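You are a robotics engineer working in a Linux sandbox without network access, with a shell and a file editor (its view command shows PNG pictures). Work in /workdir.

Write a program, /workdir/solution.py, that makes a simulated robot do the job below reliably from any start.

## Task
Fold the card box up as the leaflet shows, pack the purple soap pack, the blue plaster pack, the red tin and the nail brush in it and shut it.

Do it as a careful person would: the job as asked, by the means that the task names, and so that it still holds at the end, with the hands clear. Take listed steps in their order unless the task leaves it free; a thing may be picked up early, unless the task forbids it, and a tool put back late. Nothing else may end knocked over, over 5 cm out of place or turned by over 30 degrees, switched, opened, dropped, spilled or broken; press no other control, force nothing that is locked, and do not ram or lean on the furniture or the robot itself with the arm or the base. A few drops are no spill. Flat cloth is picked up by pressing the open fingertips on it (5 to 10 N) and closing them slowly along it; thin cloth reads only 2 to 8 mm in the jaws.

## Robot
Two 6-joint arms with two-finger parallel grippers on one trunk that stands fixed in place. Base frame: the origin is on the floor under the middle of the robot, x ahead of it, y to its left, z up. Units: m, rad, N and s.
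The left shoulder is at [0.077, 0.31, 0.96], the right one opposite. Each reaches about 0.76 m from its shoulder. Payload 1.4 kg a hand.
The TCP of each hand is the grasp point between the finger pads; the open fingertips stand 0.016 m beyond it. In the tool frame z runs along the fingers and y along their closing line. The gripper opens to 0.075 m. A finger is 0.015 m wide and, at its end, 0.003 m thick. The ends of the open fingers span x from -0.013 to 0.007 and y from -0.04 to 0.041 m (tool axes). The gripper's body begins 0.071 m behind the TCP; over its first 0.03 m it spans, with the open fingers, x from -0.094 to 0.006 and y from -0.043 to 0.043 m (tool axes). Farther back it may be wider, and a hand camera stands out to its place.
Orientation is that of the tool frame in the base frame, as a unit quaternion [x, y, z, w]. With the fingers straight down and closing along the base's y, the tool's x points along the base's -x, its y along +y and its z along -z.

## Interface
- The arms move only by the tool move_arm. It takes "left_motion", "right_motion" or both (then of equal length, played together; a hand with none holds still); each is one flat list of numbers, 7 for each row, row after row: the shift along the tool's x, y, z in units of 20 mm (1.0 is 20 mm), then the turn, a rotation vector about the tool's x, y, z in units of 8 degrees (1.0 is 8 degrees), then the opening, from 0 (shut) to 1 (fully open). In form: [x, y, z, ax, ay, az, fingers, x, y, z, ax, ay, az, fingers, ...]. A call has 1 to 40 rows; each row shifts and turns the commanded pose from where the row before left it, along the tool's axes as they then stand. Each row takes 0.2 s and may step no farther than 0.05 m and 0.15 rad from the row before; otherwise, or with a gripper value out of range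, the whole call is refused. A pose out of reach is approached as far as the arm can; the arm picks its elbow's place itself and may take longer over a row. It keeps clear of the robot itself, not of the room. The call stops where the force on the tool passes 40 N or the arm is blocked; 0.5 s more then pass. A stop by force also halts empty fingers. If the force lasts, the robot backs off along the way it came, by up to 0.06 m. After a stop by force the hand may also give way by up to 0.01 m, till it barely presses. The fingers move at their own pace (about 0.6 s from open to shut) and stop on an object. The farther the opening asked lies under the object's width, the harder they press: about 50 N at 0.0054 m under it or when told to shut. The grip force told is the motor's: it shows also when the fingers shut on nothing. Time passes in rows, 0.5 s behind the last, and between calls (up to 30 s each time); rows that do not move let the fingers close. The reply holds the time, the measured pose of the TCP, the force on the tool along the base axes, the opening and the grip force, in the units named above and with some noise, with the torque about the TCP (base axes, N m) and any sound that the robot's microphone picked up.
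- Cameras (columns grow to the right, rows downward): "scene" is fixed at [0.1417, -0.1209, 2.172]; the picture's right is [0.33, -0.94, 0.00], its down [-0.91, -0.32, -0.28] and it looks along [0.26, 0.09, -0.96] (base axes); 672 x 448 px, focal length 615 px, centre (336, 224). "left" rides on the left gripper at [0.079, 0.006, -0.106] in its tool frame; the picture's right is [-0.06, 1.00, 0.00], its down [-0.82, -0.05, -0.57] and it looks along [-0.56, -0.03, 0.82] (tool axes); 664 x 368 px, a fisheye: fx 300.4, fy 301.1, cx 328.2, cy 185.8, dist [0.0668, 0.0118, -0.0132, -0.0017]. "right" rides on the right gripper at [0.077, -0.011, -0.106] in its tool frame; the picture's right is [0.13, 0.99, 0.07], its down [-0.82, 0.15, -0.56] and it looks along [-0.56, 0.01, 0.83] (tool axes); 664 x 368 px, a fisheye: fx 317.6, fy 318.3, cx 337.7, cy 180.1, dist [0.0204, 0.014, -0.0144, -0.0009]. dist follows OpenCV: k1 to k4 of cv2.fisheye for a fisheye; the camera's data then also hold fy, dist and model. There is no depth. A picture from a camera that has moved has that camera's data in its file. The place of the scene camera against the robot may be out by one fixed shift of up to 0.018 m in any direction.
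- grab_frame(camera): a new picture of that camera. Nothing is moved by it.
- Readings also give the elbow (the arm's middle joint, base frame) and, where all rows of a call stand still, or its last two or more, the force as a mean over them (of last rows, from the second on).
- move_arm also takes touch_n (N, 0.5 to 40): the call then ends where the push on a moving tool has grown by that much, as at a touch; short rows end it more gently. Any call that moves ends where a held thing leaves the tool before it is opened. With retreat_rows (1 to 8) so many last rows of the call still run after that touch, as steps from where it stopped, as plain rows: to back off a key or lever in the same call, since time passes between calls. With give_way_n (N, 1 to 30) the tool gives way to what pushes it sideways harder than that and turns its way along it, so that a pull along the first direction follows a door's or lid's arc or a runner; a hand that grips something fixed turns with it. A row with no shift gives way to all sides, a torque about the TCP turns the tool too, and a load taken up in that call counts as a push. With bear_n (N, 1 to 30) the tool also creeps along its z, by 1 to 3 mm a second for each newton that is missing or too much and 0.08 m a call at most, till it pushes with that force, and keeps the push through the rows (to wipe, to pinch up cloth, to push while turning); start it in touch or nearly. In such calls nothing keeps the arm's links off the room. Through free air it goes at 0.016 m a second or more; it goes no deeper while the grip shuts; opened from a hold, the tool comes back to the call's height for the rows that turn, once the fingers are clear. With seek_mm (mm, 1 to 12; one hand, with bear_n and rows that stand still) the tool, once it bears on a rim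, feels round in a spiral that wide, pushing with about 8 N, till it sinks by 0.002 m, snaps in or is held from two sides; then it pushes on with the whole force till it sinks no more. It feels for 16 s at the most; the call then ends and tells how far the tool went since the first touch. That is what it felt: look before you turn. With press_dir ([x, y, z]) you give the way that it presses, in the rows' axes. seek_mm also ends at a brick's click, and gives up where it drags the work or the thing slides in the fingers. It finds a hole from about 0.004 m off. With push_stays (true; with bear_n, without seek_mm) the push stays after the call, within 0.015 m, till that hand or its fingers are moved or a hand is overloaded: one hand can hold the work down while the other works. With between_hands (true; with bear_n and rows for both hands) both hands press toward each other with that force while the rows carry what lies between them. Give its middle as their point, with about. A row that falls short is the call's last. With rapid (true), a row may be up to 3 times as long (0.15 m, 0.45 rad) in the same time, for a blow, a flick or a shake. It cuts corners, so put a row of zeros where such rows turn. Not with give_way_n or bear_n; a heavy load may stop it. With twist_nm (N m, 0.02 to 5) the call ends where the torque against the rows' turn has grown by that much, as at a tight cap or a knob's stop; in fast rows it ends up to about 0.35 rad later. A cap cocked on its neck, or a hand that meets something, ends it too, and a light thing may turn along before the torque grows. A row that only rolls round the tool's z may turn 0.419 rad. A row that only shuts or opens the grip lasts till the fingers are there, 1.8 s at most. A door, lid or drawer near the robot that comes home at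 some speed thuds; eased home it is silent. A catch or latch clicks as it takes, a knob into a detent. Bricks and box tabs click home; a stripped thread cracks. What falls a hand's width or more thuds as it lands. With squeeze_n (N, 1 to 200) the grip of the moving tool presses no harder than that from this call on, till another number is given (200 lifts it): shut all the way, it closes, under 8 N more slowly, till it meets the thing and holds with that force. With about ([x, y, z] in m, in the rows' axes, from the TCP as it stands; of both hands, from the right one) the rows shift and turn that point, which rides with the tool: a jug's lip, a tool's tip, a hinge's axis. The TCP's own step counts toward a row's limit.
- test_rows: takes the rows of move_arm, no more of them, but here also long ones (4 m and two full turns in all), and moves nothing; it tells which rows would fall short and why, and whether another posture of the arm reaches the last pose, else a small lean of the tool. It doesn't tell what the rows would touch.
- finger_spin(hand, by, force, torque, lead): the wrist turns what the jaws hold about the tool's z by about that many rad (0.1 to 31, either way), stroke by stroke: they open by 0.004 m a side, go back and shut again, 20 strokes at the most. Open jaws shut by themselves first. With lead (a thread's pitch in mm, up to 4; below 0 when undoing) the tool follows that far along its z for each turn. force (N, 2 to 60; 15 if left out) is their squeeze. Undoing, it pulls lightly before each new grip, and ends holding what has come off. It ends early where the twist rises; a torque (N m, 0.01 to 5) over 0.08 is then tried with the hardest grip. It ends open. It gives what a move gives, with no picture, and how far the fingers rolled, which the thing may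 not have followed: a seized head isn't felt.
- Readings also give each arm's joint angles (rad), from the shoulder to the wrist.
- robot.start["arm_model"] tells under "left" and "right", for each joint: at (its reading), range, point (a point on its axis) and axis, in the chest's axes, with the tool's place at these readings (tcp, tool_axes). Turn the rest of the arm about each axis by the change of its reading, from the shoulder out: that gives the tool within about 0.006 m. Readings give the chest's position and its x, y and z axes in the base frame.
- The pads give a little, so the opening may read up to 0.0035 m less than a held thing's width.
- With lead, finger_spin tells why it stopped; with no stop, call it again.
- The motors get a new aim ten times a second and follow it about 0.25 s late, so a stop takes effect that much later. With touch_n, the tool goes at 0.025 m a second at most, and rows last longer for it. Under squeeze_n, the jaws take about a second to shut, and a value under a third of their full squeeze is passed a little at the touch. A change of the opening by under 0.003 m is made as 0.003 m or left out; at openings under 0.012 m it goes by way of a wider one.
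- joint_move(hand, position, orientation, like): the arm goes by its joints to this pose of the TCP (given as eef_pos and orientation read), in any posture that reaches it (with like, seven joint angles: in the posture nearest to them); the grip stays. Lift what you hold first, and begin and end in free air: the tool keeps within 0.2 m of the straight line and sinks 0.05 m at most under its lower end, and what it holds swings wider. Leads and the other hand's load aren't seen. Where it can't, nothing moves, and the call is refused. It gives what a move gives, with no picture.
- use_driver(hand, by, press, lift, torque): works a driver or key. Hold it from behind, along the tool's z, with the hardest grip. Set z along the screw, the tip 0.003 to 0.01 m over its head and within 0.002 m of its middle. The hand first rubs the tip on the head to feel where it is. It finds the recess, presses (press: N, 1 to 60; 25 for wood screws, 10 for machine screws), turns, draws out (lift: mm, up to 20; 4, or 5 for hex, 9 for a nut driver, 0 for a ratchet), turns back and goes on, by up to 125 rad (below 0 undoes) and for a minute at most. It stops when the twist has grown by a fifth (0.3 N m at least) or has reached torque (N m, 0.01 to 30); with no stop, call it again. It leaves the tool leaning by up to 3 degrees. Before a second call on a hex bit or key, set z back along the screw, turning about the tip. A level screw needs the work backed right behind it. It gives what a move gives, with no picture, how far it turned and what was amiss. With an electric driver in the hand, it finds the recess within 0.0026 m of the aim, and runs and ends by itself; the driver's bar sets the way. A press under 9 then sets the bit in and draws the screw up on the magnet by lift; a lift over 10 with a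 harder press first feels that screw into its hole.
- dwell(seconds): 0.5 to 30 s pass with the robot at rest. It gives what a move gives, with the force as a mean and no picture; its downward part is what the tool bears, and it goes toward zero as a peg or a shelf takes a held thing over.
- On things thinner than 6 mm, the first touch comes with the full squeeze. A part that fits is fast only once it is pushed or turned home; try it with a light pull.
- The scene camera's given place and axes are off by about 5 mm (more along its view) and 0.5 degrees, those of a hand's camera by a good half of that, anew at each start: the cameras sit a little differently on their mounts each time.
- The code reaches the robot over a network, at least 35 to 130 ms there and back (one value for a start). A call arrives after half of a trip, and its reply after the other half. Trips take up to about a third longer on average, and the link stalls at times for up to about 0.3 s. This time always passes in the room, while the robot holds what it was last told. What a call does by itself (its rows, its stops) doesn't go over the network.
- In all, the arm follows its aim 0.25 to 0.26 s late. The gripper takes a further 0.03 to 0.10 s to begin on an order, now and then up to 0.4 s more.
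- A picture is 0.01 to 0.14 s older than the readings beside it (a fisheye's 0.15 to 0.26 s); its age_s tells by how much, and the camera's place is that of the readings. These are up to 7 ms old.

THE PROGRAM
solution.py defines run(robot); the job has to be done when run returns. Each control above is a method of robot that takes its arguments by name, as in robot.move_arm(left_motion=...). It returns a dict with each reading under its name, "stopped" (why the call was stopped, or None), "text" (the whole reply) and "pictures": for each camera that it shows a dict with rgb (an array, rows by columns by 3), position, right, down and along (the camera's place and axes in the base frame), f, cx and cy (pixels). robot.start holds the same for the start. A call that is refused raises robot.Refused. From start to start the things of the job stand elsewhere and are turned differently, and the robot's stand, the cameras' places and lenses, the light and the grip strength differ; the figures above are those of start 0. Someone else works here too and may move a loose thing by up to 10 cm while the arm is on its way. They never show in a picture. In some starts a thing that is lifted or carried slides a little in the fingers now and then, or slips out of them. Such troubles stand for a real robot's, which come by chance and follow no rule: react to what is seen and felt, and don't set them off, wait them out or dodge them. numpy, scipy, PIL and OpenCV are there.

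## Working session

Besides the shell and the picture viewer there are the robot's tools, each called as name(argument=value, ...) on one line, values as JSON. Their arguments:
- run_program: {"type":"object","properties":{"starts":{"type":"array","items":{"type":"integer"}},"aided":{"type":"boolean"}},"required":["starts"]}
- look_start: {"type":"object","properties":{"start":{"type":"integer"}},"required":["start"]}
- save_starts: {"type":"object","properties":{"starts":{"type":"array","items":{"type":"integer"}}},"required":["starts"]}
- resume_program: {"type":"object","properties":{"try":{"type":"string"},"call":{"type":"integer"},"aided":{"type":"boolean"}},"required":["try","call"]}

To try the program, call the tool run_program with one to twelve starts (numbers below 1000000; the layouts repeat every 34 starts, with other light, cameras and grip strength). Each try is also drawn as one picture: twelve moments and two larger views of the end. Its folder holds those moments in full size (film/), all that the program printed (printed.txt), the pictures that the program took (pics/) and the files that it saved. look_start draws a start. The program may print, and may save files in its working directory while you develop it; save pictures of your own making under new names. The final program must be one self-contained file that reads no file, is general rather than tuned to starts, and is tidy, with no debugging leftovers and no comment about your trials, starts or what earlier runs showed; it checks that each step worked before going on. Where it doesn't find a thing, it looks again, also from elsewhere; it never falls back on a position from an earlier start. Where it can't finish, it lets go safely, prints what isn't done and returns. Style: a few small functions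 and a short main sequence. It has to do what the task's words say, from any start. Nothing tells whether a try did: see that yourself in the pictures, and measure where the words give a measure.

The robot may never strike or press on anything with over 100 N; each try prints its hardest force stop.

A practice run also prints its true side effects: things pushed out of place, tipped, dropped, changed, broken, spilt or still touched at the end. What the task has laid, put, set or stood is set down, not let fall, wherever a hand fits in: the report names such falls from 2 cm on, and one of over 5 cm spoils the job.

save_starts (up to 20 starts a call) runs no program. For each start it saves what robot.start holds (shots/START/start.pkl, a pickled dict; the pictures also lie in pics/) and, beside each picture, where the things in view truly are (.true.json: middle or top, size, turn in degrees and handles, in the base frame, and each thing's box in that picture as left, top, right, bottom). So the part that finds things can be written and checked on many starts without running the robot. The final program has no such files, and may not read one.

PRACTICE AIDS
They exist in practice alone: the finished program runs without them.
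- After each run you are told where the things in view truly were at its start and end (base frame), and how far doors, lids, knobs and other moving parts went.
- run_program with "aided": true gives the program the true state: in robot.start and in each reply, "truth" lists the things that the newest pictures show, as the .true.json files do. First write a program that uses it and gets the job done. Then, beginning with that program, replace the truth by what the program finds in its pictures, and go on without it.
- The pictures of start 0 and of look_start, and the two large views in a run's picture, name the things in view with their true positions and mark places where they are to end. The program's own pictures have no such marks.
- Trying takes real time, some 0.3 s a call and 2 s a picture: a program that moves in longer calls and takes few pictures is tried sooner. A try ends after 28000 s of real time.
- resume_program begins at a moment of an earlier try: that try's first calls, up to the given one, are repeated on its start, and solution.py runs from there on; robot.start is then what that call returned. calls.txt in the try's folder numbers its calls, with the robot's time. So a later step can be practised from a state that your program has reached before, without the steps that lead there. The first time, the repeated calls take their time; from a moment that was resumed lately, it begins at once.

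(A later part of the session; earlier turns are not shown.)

View /workdir/v/leaf.png

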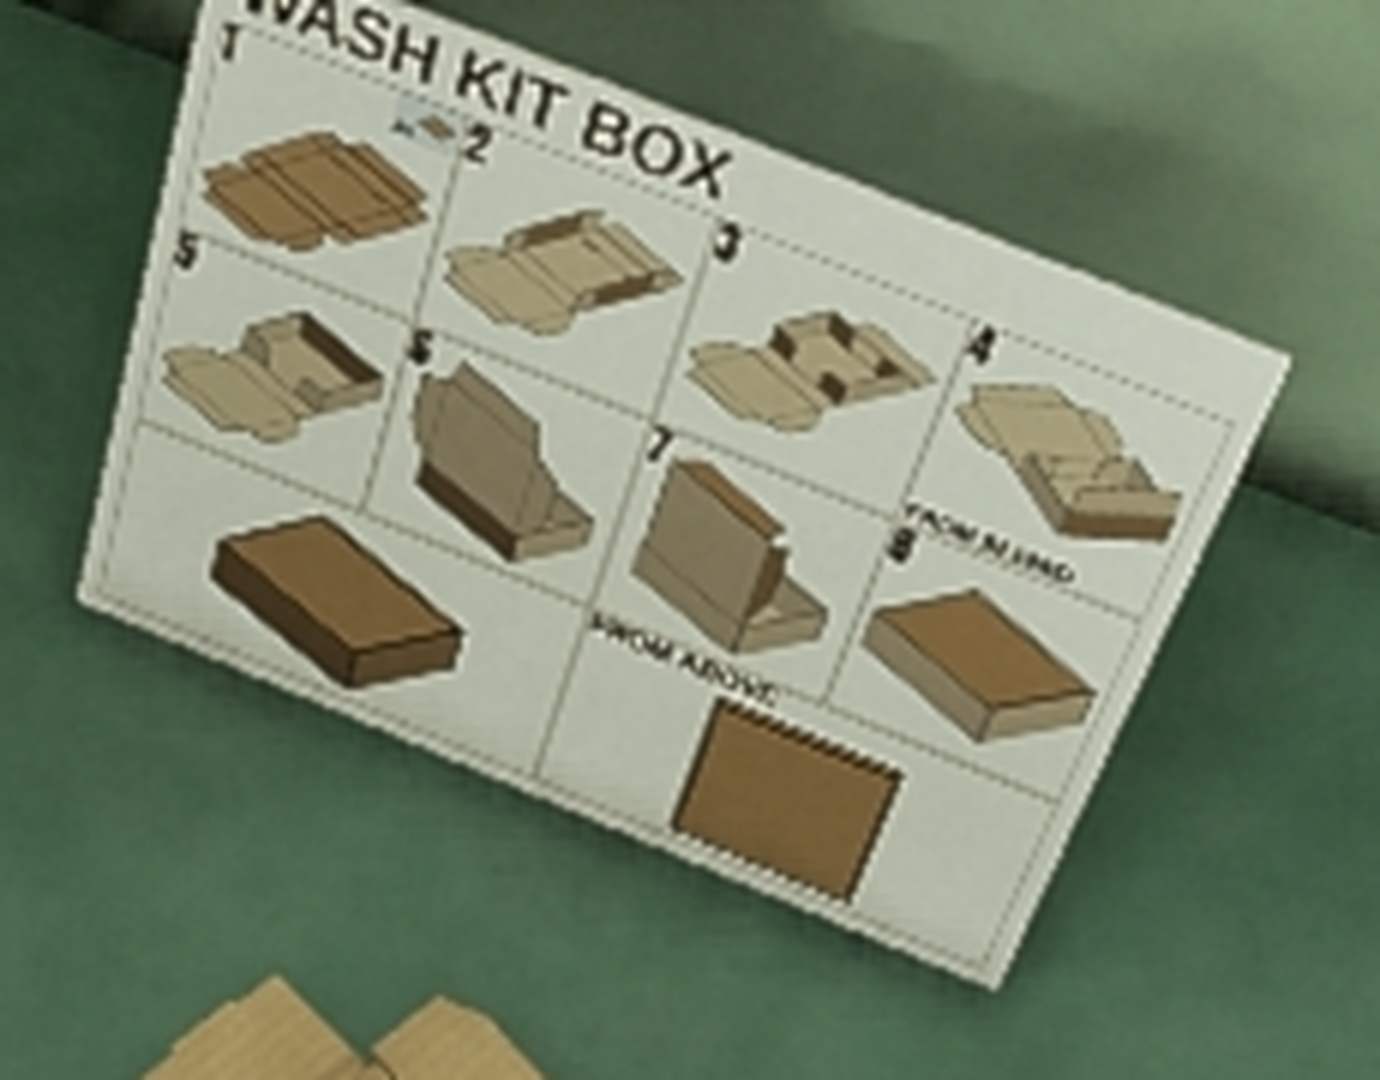

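View /workdir/v/blank.png

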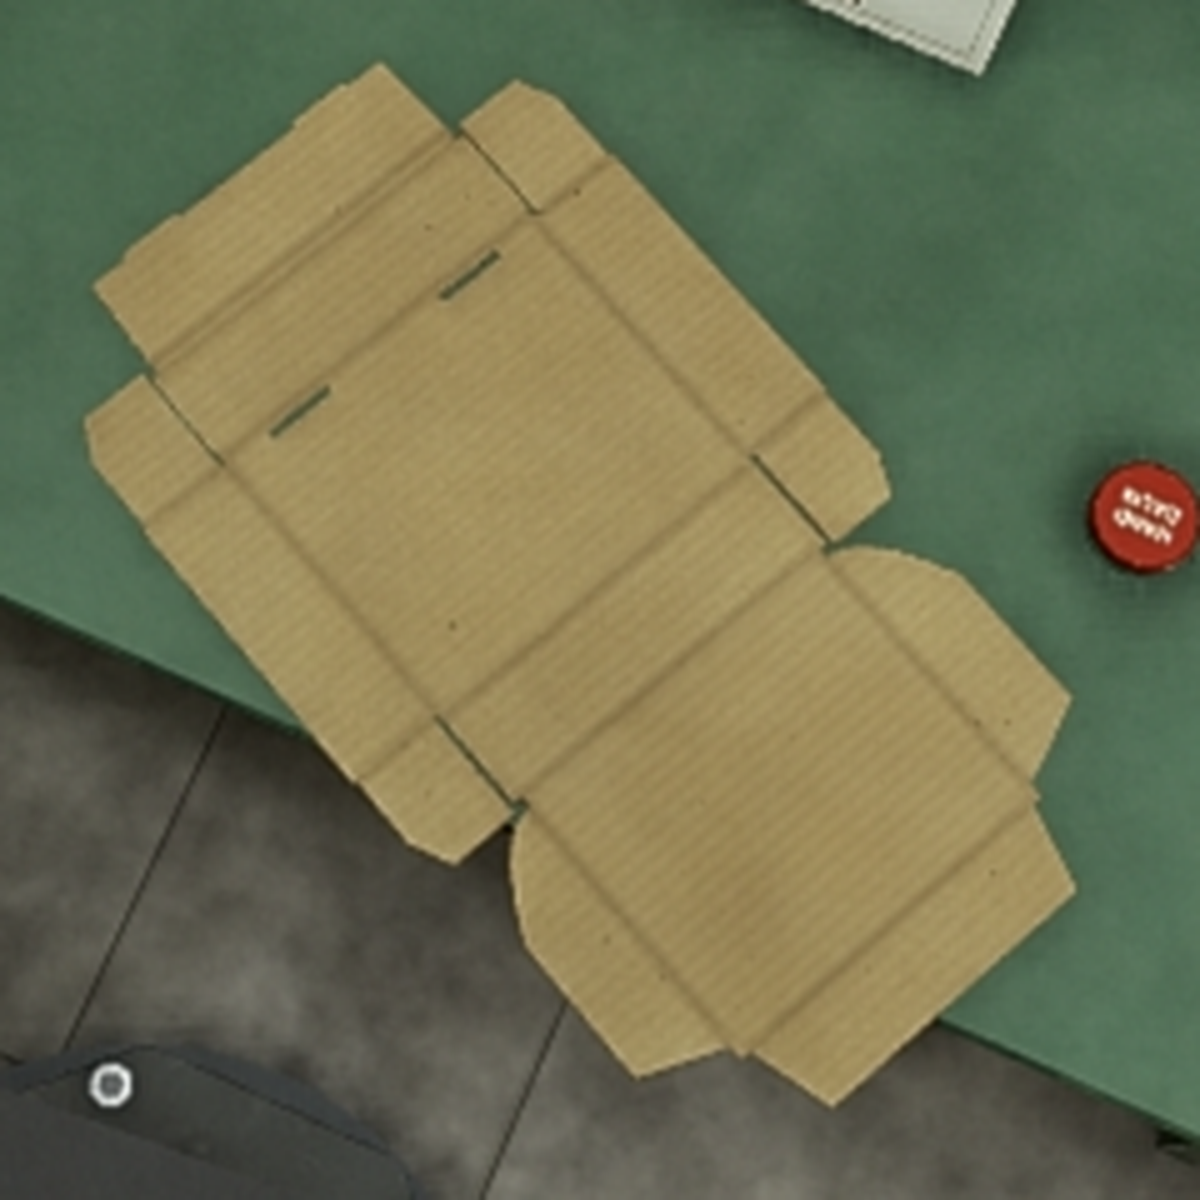

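View /workdir/v/m0.png

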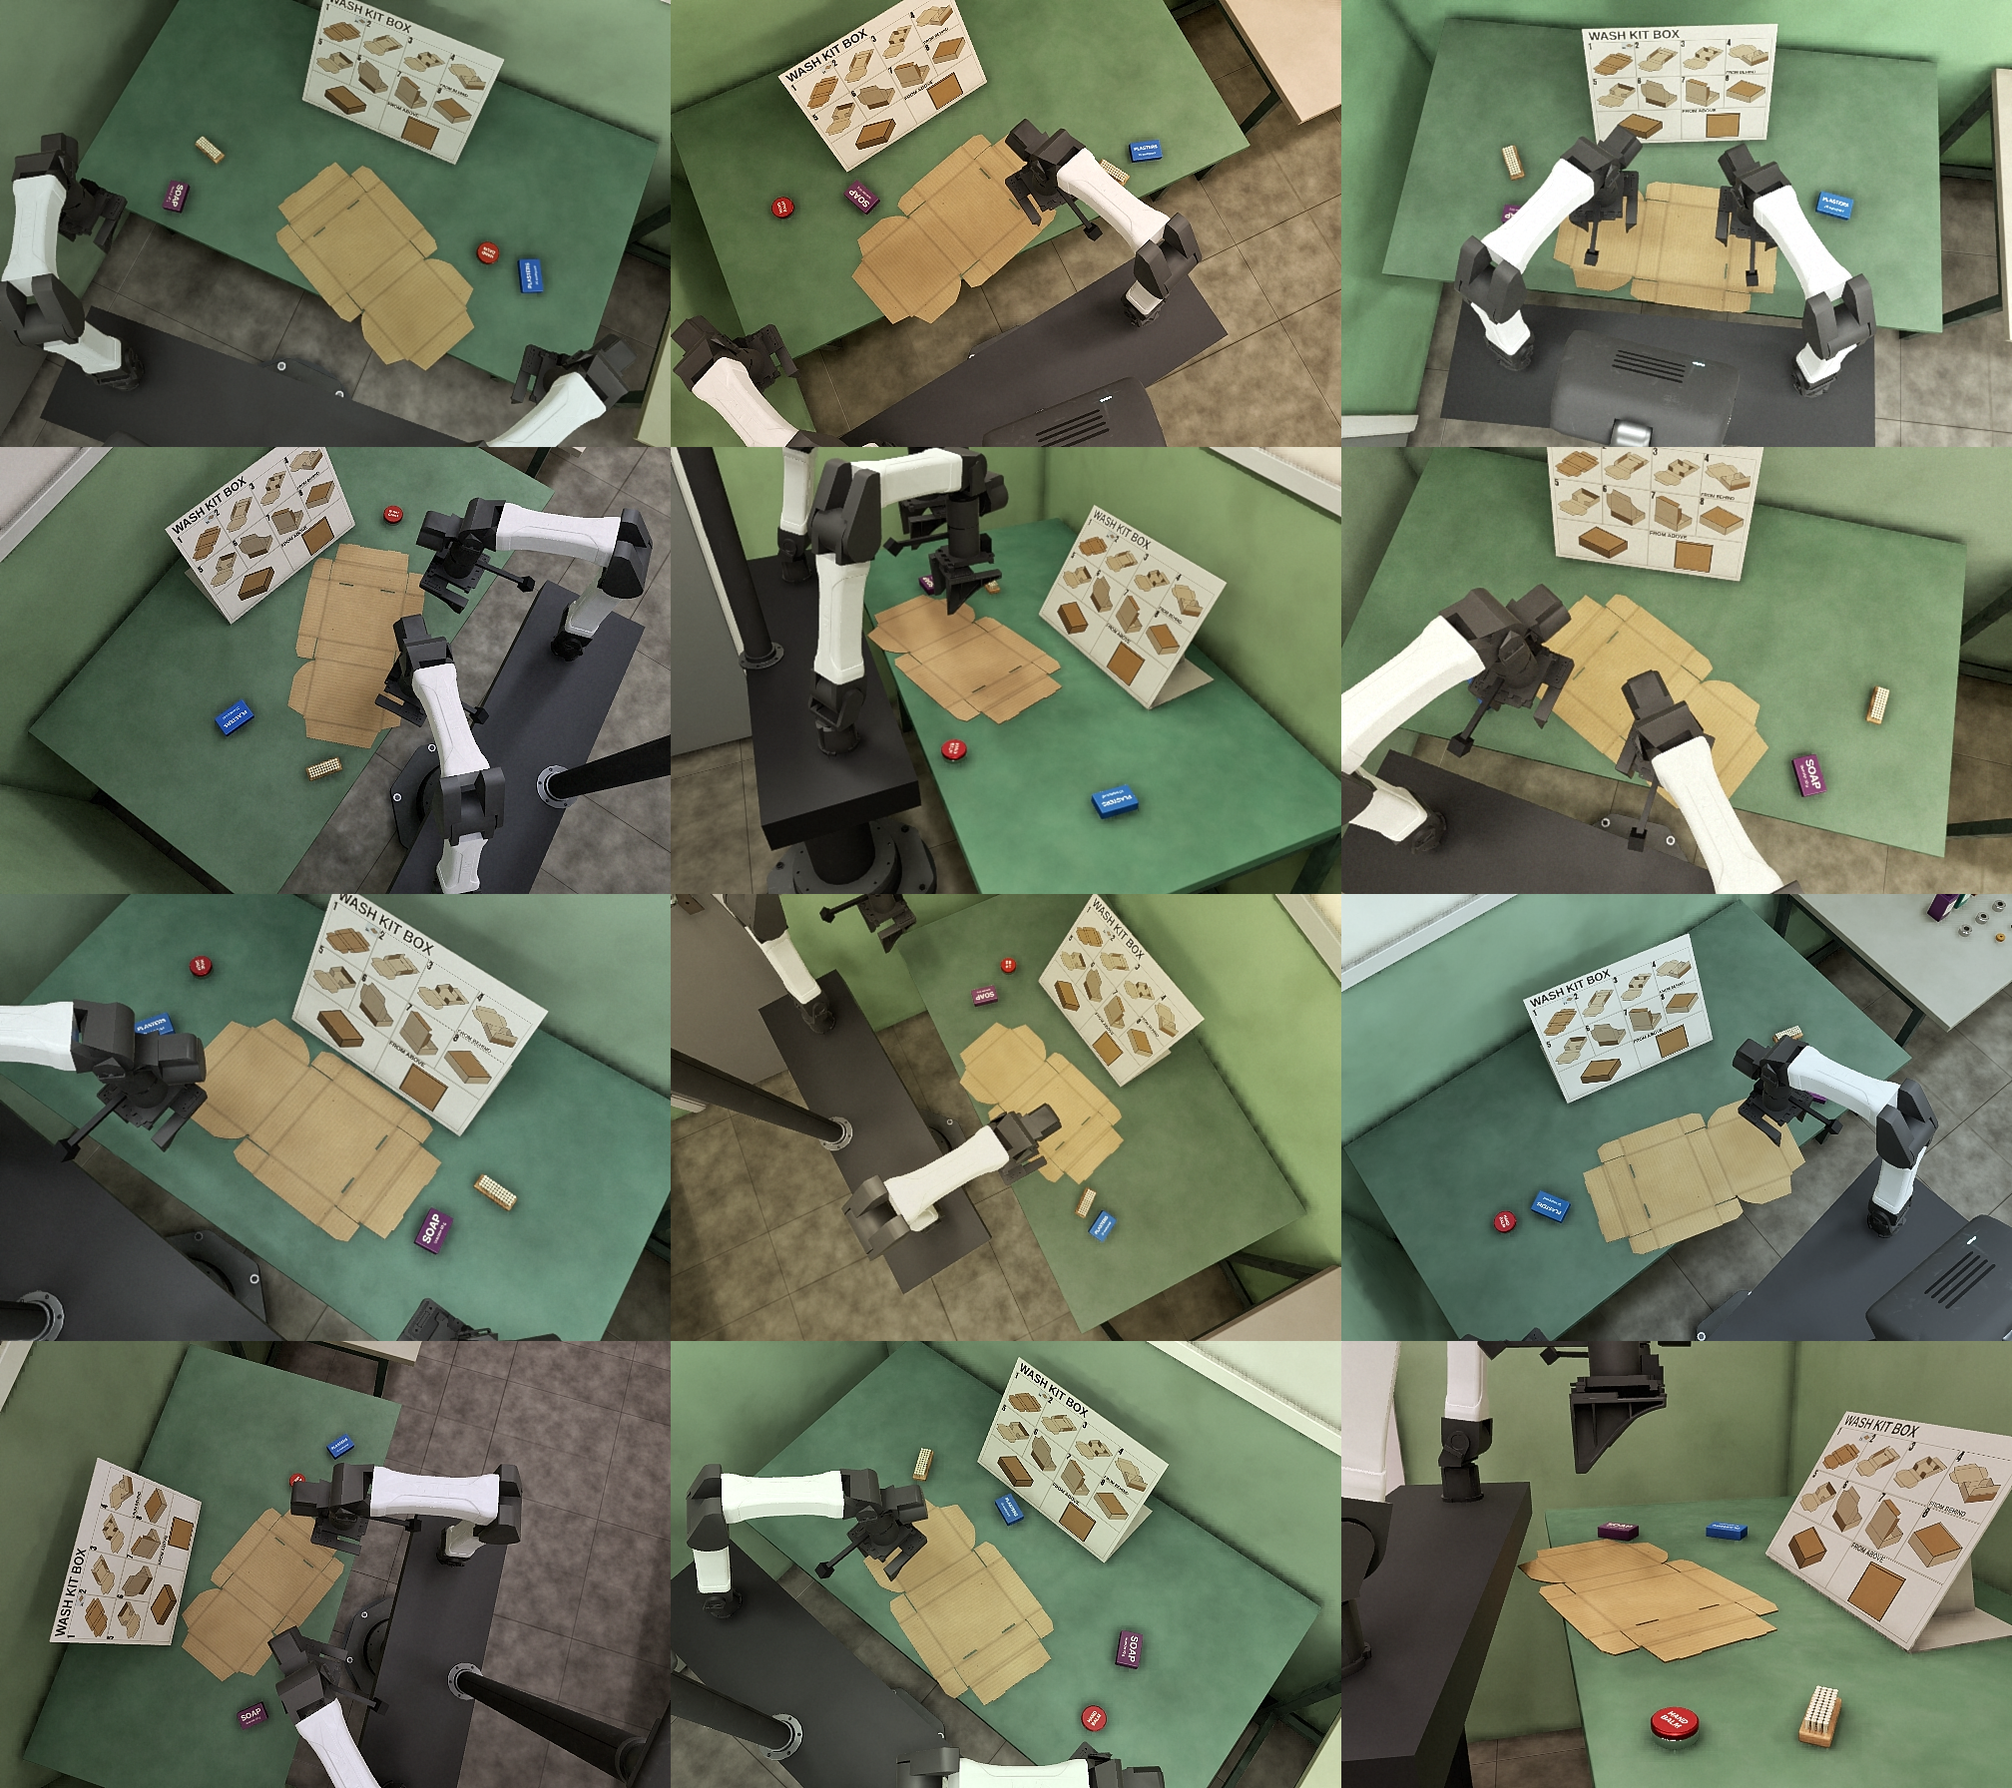

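```bash
cd /workdir && python3 -c "
from PIL import Image
M=Image.new('RGB',(504*4,336*6))
for k,i in enumerate(range(12,34)):
    M.paste(Image.open(f'shots/{i}/pics/000_scene.png').resize((504,336),Image.LANCZOS),((k%4)*504,(k//4)*336))
M.save('v/m1.png')
import json
for i in range(34):
    c=json.load(open(f'shots/{i}/pics/000_scene.json'))
    t=json.load(open(f'shots/{i}/pics/000_scene.true.json'))['things']
    print(i,c['position'],c['f'],' | '.join(f\"{x['name'][:4]} {x.get('centre')[:2]} {[int(1000*a) for a in x.get('size')]}\" for x in t if 'card' not in x['name']))
"
```

```text
0 [0.1417, -0.1209, 2.172] 615.4 purp [0.472, 0.4] [71, 45, 23] | blue [0.566, -0.459] [77, 48, 19] | red  [0.585, -0.35] [52, 52, 21] | nail [0.613, 0.372] [76, 30, 24]
1 [0.0937, 0.0154, 2.2131] 615.4 purp [0.633, 0.099] [75, 48, 21] | blue [0.376, -0.557] [74, 46, 19] | red  [0.706, 0.274] [52, 52, 19] | nail [0.372, -0.458] [81, 32, 22]
2 [-0.026, -0.04, 2.152] 615.4 purp [0.386, 0.379] [67, 43, 22] | blue [0.477, -0.371] [79, 49, 20] | red  [0.262, -0.422] [54, 54, 19] | nail [0.521, 0.413] [86, 34, 22]
3 [0.2992, 0.339, 2.0975] 580.4 purp [0.429, -0.479] [67, 43, 21] | blue [0.651, 0.197] [79, 49, 21] | red  [0.579, -0.468] [50, 50, 21] | nail [0.408, 0.197] [80, 31, 22]
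4 [0.0606, -1.0938, 1.6153] 615.4 purp [0.394, 0.331] [70, 45, 21] | blue [0.492, -0.51] [71, 44, 20] | red  [0.263, -0.288] [50, 50, 19] | nail [0.545, 0.278] [79, 31, 23]
5 [0.1803, -0.1168, 1.842] 539.3 purp [0.395, -0.317] [74, 48, 23] | blue [0.342, 0.362] [79, 49, 21] | red  [0.346, 0.526] [54, 54, 22] | nail [0.583, -0.413] [77, 30, 22]
6 [0.2228, -0.3686, 1.7875] 563.2 purp [0.463, -0.412] [70, 45, 22] | blue [0.456, 0.275] [75, 47, 20] | red  [0.627, 0.299] [48, 48, 20] | nail [0.592, -0.463] [77, 30, 23]
7 [0.2472, -0.3804, 1.8321] 380.6 purp [0.506, 0.19] [74, 47, 22] | blue [0.428, -0.565] [71, 44, 21] | red  [0.623, 0.24] [49, 49, 20] | nail [0.425, -0.491] [79, 31, 23]
8 [0.14, 0.2575, 2.1661] 615.4 purp [0.389, -0.491] [72, 46, 23] | blue [0.631, 0.183] [79, 49, 20] | red  [0.676, 0.282] [50, 50, 20] | nail [0.544, -0.57] [78, 30, 24]
9 [0.3037, -0.0565, 1.8411] 382.4 purp [0.451, 0.245] [72, 46, 24] | blue [0.421, -0.562] [71, 44, 20] | red  [0.514, -0.422] [47, 47, 19] | nail [0.385, 0.098] [87, 34, 24]
10 [0.1168, -0.4302, 2.1118] 615.4 purp [0.583, -0.408] [77, 49, 24] | blue [0.674, 0.03] [72, 45, 19] | red  [0.41, -0.442] [54, 54, 18] | nail [0.627, 0.281] [88, 34, 24]
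11 [0.2846, -0.7725, 1.1056] 605.0 purp [0.334, 0.459] [75, 48, 23] | blue [0.561, 0.433] [77, 48, 21] | red  [0.353, -0.256] [49, 49, 19] | nail [0.506, -0.257] [80, 31, 24]
12 [0.2458, -0.253, 1.8147] 494.0 purp [0.351, 0.288] [77, 49, 21] | blue [0.608, 0.457] [72, 45, 21] | red  [0.572, -0.389] [54, 54, 19] | nail [0.669, -0.258] [81, 32, 22]
13 [0.1137, -0.0985, 1.7884] 493.2 purp [0.36, -0.499] [72, 46, 21] | blue [0.543, 0.311] [78, 48, 21] | red  [0.579, 0.179] [53, 53, 21] | nail [0.559, -0.494] [79, 31, 23]
14 [-0.0056, 0.1524, 2.1395] 615.4 purp [0.505, 0.333] [76, 49, 24] | blue [0.387, -0.366] [78, 48, 20] | red  [0.283, 0.428] [50, 50, 19] | nail [0.584, -0.419] [76, 30, 24]
15 [0.2865, -0.2138, 1.7705] 462.5 purp [0.363, 0.341] [73, 46, 22] | blue [0.527, 0.372] [70, 44, 21] | red  [0.345, -0.339] [48, 48, 19] | nail [0.691, -0.351] [87, 34, 24]
16 [-0.0731, 0.1546, 2.1125] 615.4 purp [0.484, 0.269] [75, 48, 23] | blue [0.373, -0.433] [69, 43, 19] | red  [0.596, 0.329] [48, 48, 19] | nail [0.553, -0.408] [78, 31, 21]
17 [0.1394, 0.1369, 1.8176] 380.0 purp [0.292, -0.458] [73, 47, 22] | blue [0.421, 0.318] [74, 46, 19] | red  [0.651, 0.075] [54, 54, 20] | nail [0.454, -0.594] [79, 31, 24]
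18 [0.1018, 0.0546, 1.8273] 615.4 purp [0.468, -0.43] [77, 49, 23] | blue [0.639, 0.281] [80, 50, 21] | red  [0.528, -0.502] [51, 51, 20] | nail [0.523, 0.247] [84, 33, 21]
19 [0.0056, 0.09, 2.1254] 615.4 purp [0.627, -0.396] [69, 44, 23] | blue [0.447, 0.342] [74, 46, 21] | red  [0.314, -0.331] [54, 54, 19] | nail [0.364, 0.328] [76, 30, 21]
20 [0.146, -0.1865, 1.8378] 447.8 purp [0.582, 0.311] [78, 50, 21] | blue [0.374, -0.417] [79, 49, 20] | red  [0.357, 0.355] [53, 53, 22] | nail [0.444, -0.497] [81, 32, 22]
21 [0.0934, -0.143, 1.8157] 590.7 purp [0.503, -0.506] [75, 48, 22] | blue [0.403, 0.216] [76, 47, 20] | red  [0.334, -0.467] [48, 48, 21] | nail [0.603, 0.111] [85, 33, 24]
22 [0.2298, -0.1907, 1.7991] 481.8 purp [0.492, 0.368] [74, 47, 22] | blue [0.296, 0.278] [73, 45, 21] | red  [0.344, -0.404] [52, 52, 21] | nail [0.462, -0.39] [76, 30, 24]
23 [0.2299, 0.1563, 1.8418] 380.4 purp [0.631, -0.402] [74, 47, 23] | blue [0.373, -0.419] [77, 48, 19] | red  [0.716, 0.259] [54, 54, 19] | nail [0.325, 0.267] [84, 33, 22]
24 [0.0634, -0.1125, 2.1509] 615.4 purp [0.378, -0.401] [73, 46, 23] | blue [0.72, 0.234] [74, 46, 20] | red  [0.374, -0.516] [50, 50, 19] | nail [0.675, 0.044] [79, 31, 22]
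25 [0.1499, 0.2768, 2.106] 615.4 purp [0.291, -0.56] [77, 49, 21] | blue [0.331, -0.46] [70, 43, 22] | red  [0.472, 0.105] [51, 51, 21] | nail [0.568, -0.035] [89, 35, 22]
26 [0.0112, -0.2385, 2.167] 615.4 purp [0.319, -0.548] [68, 43, 21] | blue [0.297, 0.234] [70, 44, 20] | red  [0.539, -0.453] [48, 48, 19] | nail [0.436, 0.275] [86, 33, 23]
27 [0.0524, 0.7081, 1.4331] 611.1 purp [0.46, 0.356] [68, 43, 21] | blue [0.342, -0.326] [69, 43, 19] | red  [0.376, 0.419] [50, 50, 20] | nail [0.581, -0.341] [78, 30, 23]
28 [-0.0345, -0.083, 1.7979] 473.6 purp [0.359, 0.285] [70, 45, 22] | blue [0.523, 0.372] [80, 50, 21] | red  [0.59, -0.441] [51, 51, 21] | nail [0.236, -0.354] [77, 30, 23]
29 [0.3748, 0.0935, 1.868] 450.4 purp [0.627, -0.5] [72, 46, 23] | blue [0.509, 0.226] [72, 45, 20] | red  [0.466, -0.493] [54, 54, 21] | nail [0.747, 0.191] [85, 33, 21]
30 [0.2167, 0.2168, 1.79] 596.1 purp [0.51, -0.455] [74, 47, 22] | blue [0.334, -0.402] [72, 45, 22] | red  [0.526, 0.38] [52, 52, 21] | nail [0.357, 0.222] [82, 32, 21]
31 [0.0375, -0.122, 2.1962] 615.4 purp [0.622, -0.423] [72, 46, 23] | blue [0.689, 0.4] [76, 47, 21] | red  [0.416, -0.416] [49, 49, 21] | nail [0.446, 0.364] [83, 32, 22]
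32 [-0.006, -0.7239, 1.4759] 513.3 purp [0.424, 0.215] [73, 47, 21] | blue [0.439, -0.42] [69, 43, 19] | red  [0.657, 0.275] [51, 51, 19] | nail [0.316, -0.46] [80, 31, 23]
33 [0.129, 0.2214, 1.7612] 615.4 purp [0.697, -0.201] [77, 49, 24] | blue [0.568, 0.433] [71, 44, 20] | red  [0.418, -0.249] [49, 49, 19] | nail [0.302, 0.358] [81, 32, 25]
```

View /workdir/v/m1.png

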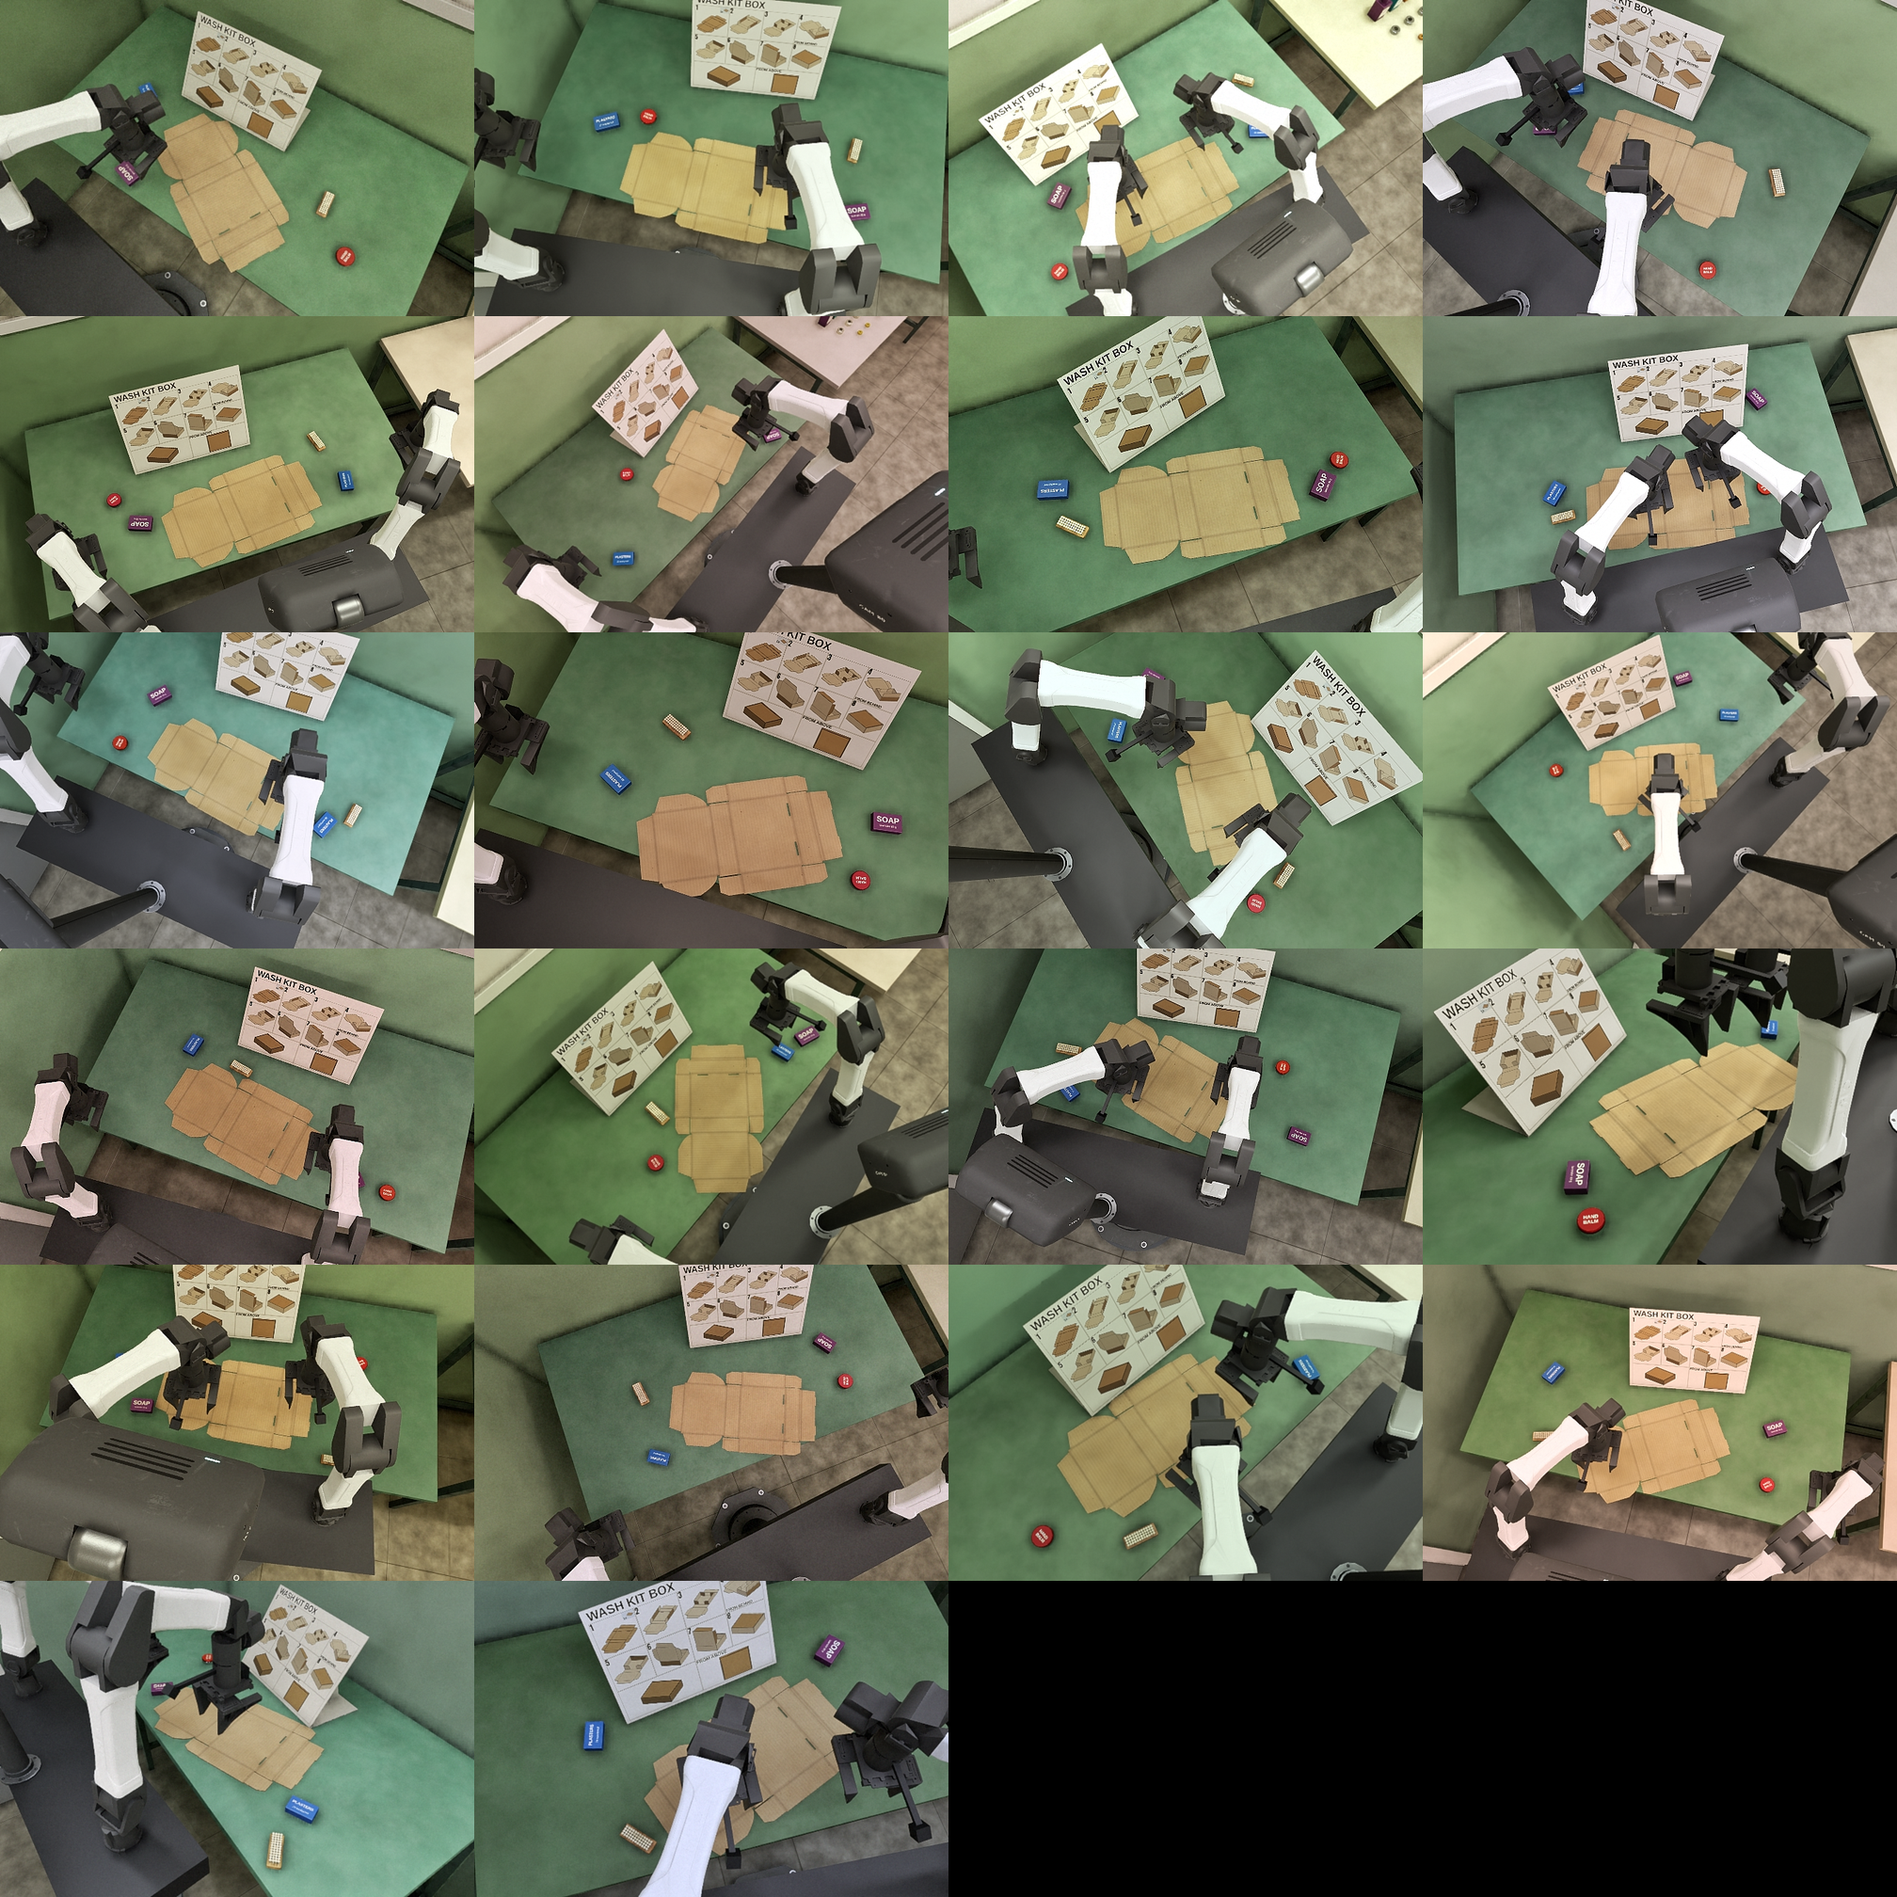

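```bash
cd /workdir && python3 -c "
from PIL import Image
M=Image.new('RGB',(1500,600))
M.paste(Image.open('shots/11/pics/000_scene.png').crop((190,0,340,150)).resize((500,500),Image.LANCZOS),(0,0))
M.paste(Image.open('shots/27/pics/000_scene.png').crop((330,0,550,160)).resize((550,400),Image.LANCZOS),(500,0))
M.paste(Image.open('shots/32/pics/000_scene.png').crop((230,50,390,230)).resize((448,504),Image.LANCZOS),(1050,0))
M.point(lambda v:int(255*(v/255)**0.55)).save('v/g.png')
import pickle
for i in range(0,34):
    s=pickle.load(open(f'shots/{i}/start.pkl','rb'))
    print(i,s['left_eef_pos'],s['right_eef_pos'],s['chest position'],s['left_orientation'])
"
```

```text
0 [0.2679, 0.4502, 0.9835] [0.2572, -0.4743, 0.9885] [-0.0001, 0.0, 0.96] [-0.004, 1.0, 0.002, -0.007]
1 [0.2977, 0.3989, 0.9754] [0.3176, -0.2333, 0.9877] [-0.0001, 0.0, 0.9602] [-0.005, 1.0, 0.001, -0.011]
2 [0.3065, 0.1309, 0.9913] [0.2988, -0.1487, 0.9752] [-0.0, 0.0, 0.96] [0.003, 1.0, -0.005, -0.001]
3 [0.2732, 0.0038, 0.958] [0.3107, -0.2437, 0.9792] [0.0, 0.0, 0.96] [0.007, 1.0, 0.0, 0.007]
4 [0.3089, 0.1274, 1.0005] [0.3025, -0.1363, 1.0004] [0.0001, 0.0002, 0.9598] [0.006, 1.0, 0.003, 0.004]
5 [0.2814, 0.1771, 1.0109] [0.2635, -0.0596, 0.96] [0.0, -0.0, 0.9599] [0.003, 1.0, -0.005, 0.0]
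6 [0.2708, 0.0317, 0.9571] [0.2225, -0.5002, 1.0127] [-0.0, -0.0001, 0.96] [0.005, 1.0, -0.001, 0.004]
7 [0.3066, 0.3778, 0.9553] [0.27, -0.2866, 0.9548] [0.0002, 0.0002, 0.9599] [-0.005, 1.0, 0.002, -0.01]
8 [0.2917, 0.4185, 0.9558] [0.3297, -0.2722, 0.9588] [-0.0001, -0.0002, 0.9599] [-0.004, 1.0, 0.0, -0.01]
9 [0.2667, 0.0488, 1.0032] [0.2975, -0.2579, 1.021] [0.0, 0.0, 0.9598] [0.004, 1.0, -0.008, 0.0]
10 [0.3217, 0.0822, 0.9582] [0.2225, -0.5038, 0.9568] [-0.0001, -0.0001, 0.96] [0.006, 1.0, -0.003, -0.001]
11 [0.31, 0.2465, 0.9698] [0.2679, -0.0563, 0.9871] [-0.0, 0.0, 0.9601] [0.002, 1.0, 0.002, 0.003]
12 [0.346, 0.1901, 0.9598] [0.2647, -0.4594, 0.9899] [-0.0001, 0.0002, 0.9601] [0.002, 1.0, -0.005, 0.001]
13 [0.2969, 0.4062, 0.9856] [0.324, -0.2247, 0.9667] [-0.0, -0.0, 0.9601] [-0.005, 1.0, 0.003, -0.009]
14 [0.3033, 0.1428, 1.0011] [0.3632, -0.151, 0.9482] [0.0001, -0.0001, 0.9601] [0.002, 1.0, 0.003, 0.005]
15 [0.3405, 0.1996, 0.9602] [0.318, -0.0978, 0.9606] [-0.0001, -0.0003, 0.9599] [0.003, 1.0, -0.004, 0.003]
16 [0.2867, 0.4245, 0.9694] [0.2822, -0.5678, 0.9516] [-0.0001, -0.0, 0.9601] [-0.004, 1.0, 0.002, -0.007]
17 [0.3921, 0.4054, 0.9465] [0.2805, -0.3073, 0.9438] [-0.0, -0.0, 0.96] [-0.005, 1.0, 0.004, 0.006]
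18 [0.3688, 0.454, 0.9455] [0.2674, -0.582, 0.9457] [-0.0, -0.0001, 0.9598] [-0.005, 1.0, 0.006, 0.004]
19 [0.2661, 0.0613, 0.9599] [0.3047, -0.1352, 0.96] [-0.0001, -0.0001, 0.96] [0.007, 1.0, -0.001, 0.003]
20 [0.3605, 0.4766, 0.9444] [0.3148, -0.2381, 1.0107] [0.0003, 0.0, 0.9598] [-0.006, 1.0, 0.008, 0.004]
21 [0.3097, 0.3722, 0.9454] [0.218, -0.6087, 0.9481] [-0.0, 0.0001, 0.9599] [-0.004, 1.0, 0.003, -0.009]
22 [0.321, 0.0814, 0.95] [0.3631, -0.2401, 0.9487] [-0.0, -0.0001, 0.9599] [0.007, 1.0, -0.005, -0.001]
23 [0.2675, 0.0591, 0.9511] [0.2423, -0.4927, 0.9786] [0.0001, 0.0001, 0.96] [0.004, 1.0, 0.002, 0.005]
24 [0.2948, 0.4131, 0.9469] [0.3315, -0.2803, 0.9476] [0.0002, -0.0, 0.9599] [-0.003, 1.0, 0.0, -0.01]
25 [0.3156, 0.3498, 0.9462] [0.33, -0.4041, 0.9465] [-0.0001, 0.0001, 0.9599] [-0.003, 1.0, 0.001, -0.008]
26 [0.2726, 0.0157, 0.9506] [0.3191, -0.2987, 0.9488] [-0.0001, 0.0001, 0.96] [0.004, 1.0, -0.001, 0.006]
27 [0.295, 0.1554, 1.0175] [0.2663, -0.0543, 0.9664] [0.0001, -0.0001, 0.96] [0.003, 1.0, -0.006, -0.002]
28 [0.2675, 0.0606, 1.0029] [0.3261, -0.221, 0.9522] [0.0, -0.0, 0.96] [0.005, 1.0, 0.001, 0.006]
29 [0.3008, 0.4006, 0.9727] [0.2551, -0.5915, 0.9513] [0.0, -0.0001, 0.9598] [-0.004, 1.0, -0.001, -0.005]
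30 [0.2672, 0.0487, 0.9451] [0.3504, -0.1805, 0.9432] [-0.0002, -0.0001, 0.96] [0.005, 1.0, -0.008, 0.001]
31 [0.3145, 0.1068, 0.9746] [0.3115, -0.5431, 0.9481] [-0.0001, -0.0, 0.9601] [0.005, 1.0, -0.005, 0.0]
32 [0.2657, 0.056, 0.9516] [0.3311, -0.2127, 0.9503] [0.0002, 0.0, 0.9601] [0.005, 1.0, 0.007, -0.001]
33 [0.2836, 0.1794, 0.9949] [0.2589, -0.084, 1.0039] [0.0, -0.0, 0.9598] [0.003, 1.0, 0.003, 0.001]
```

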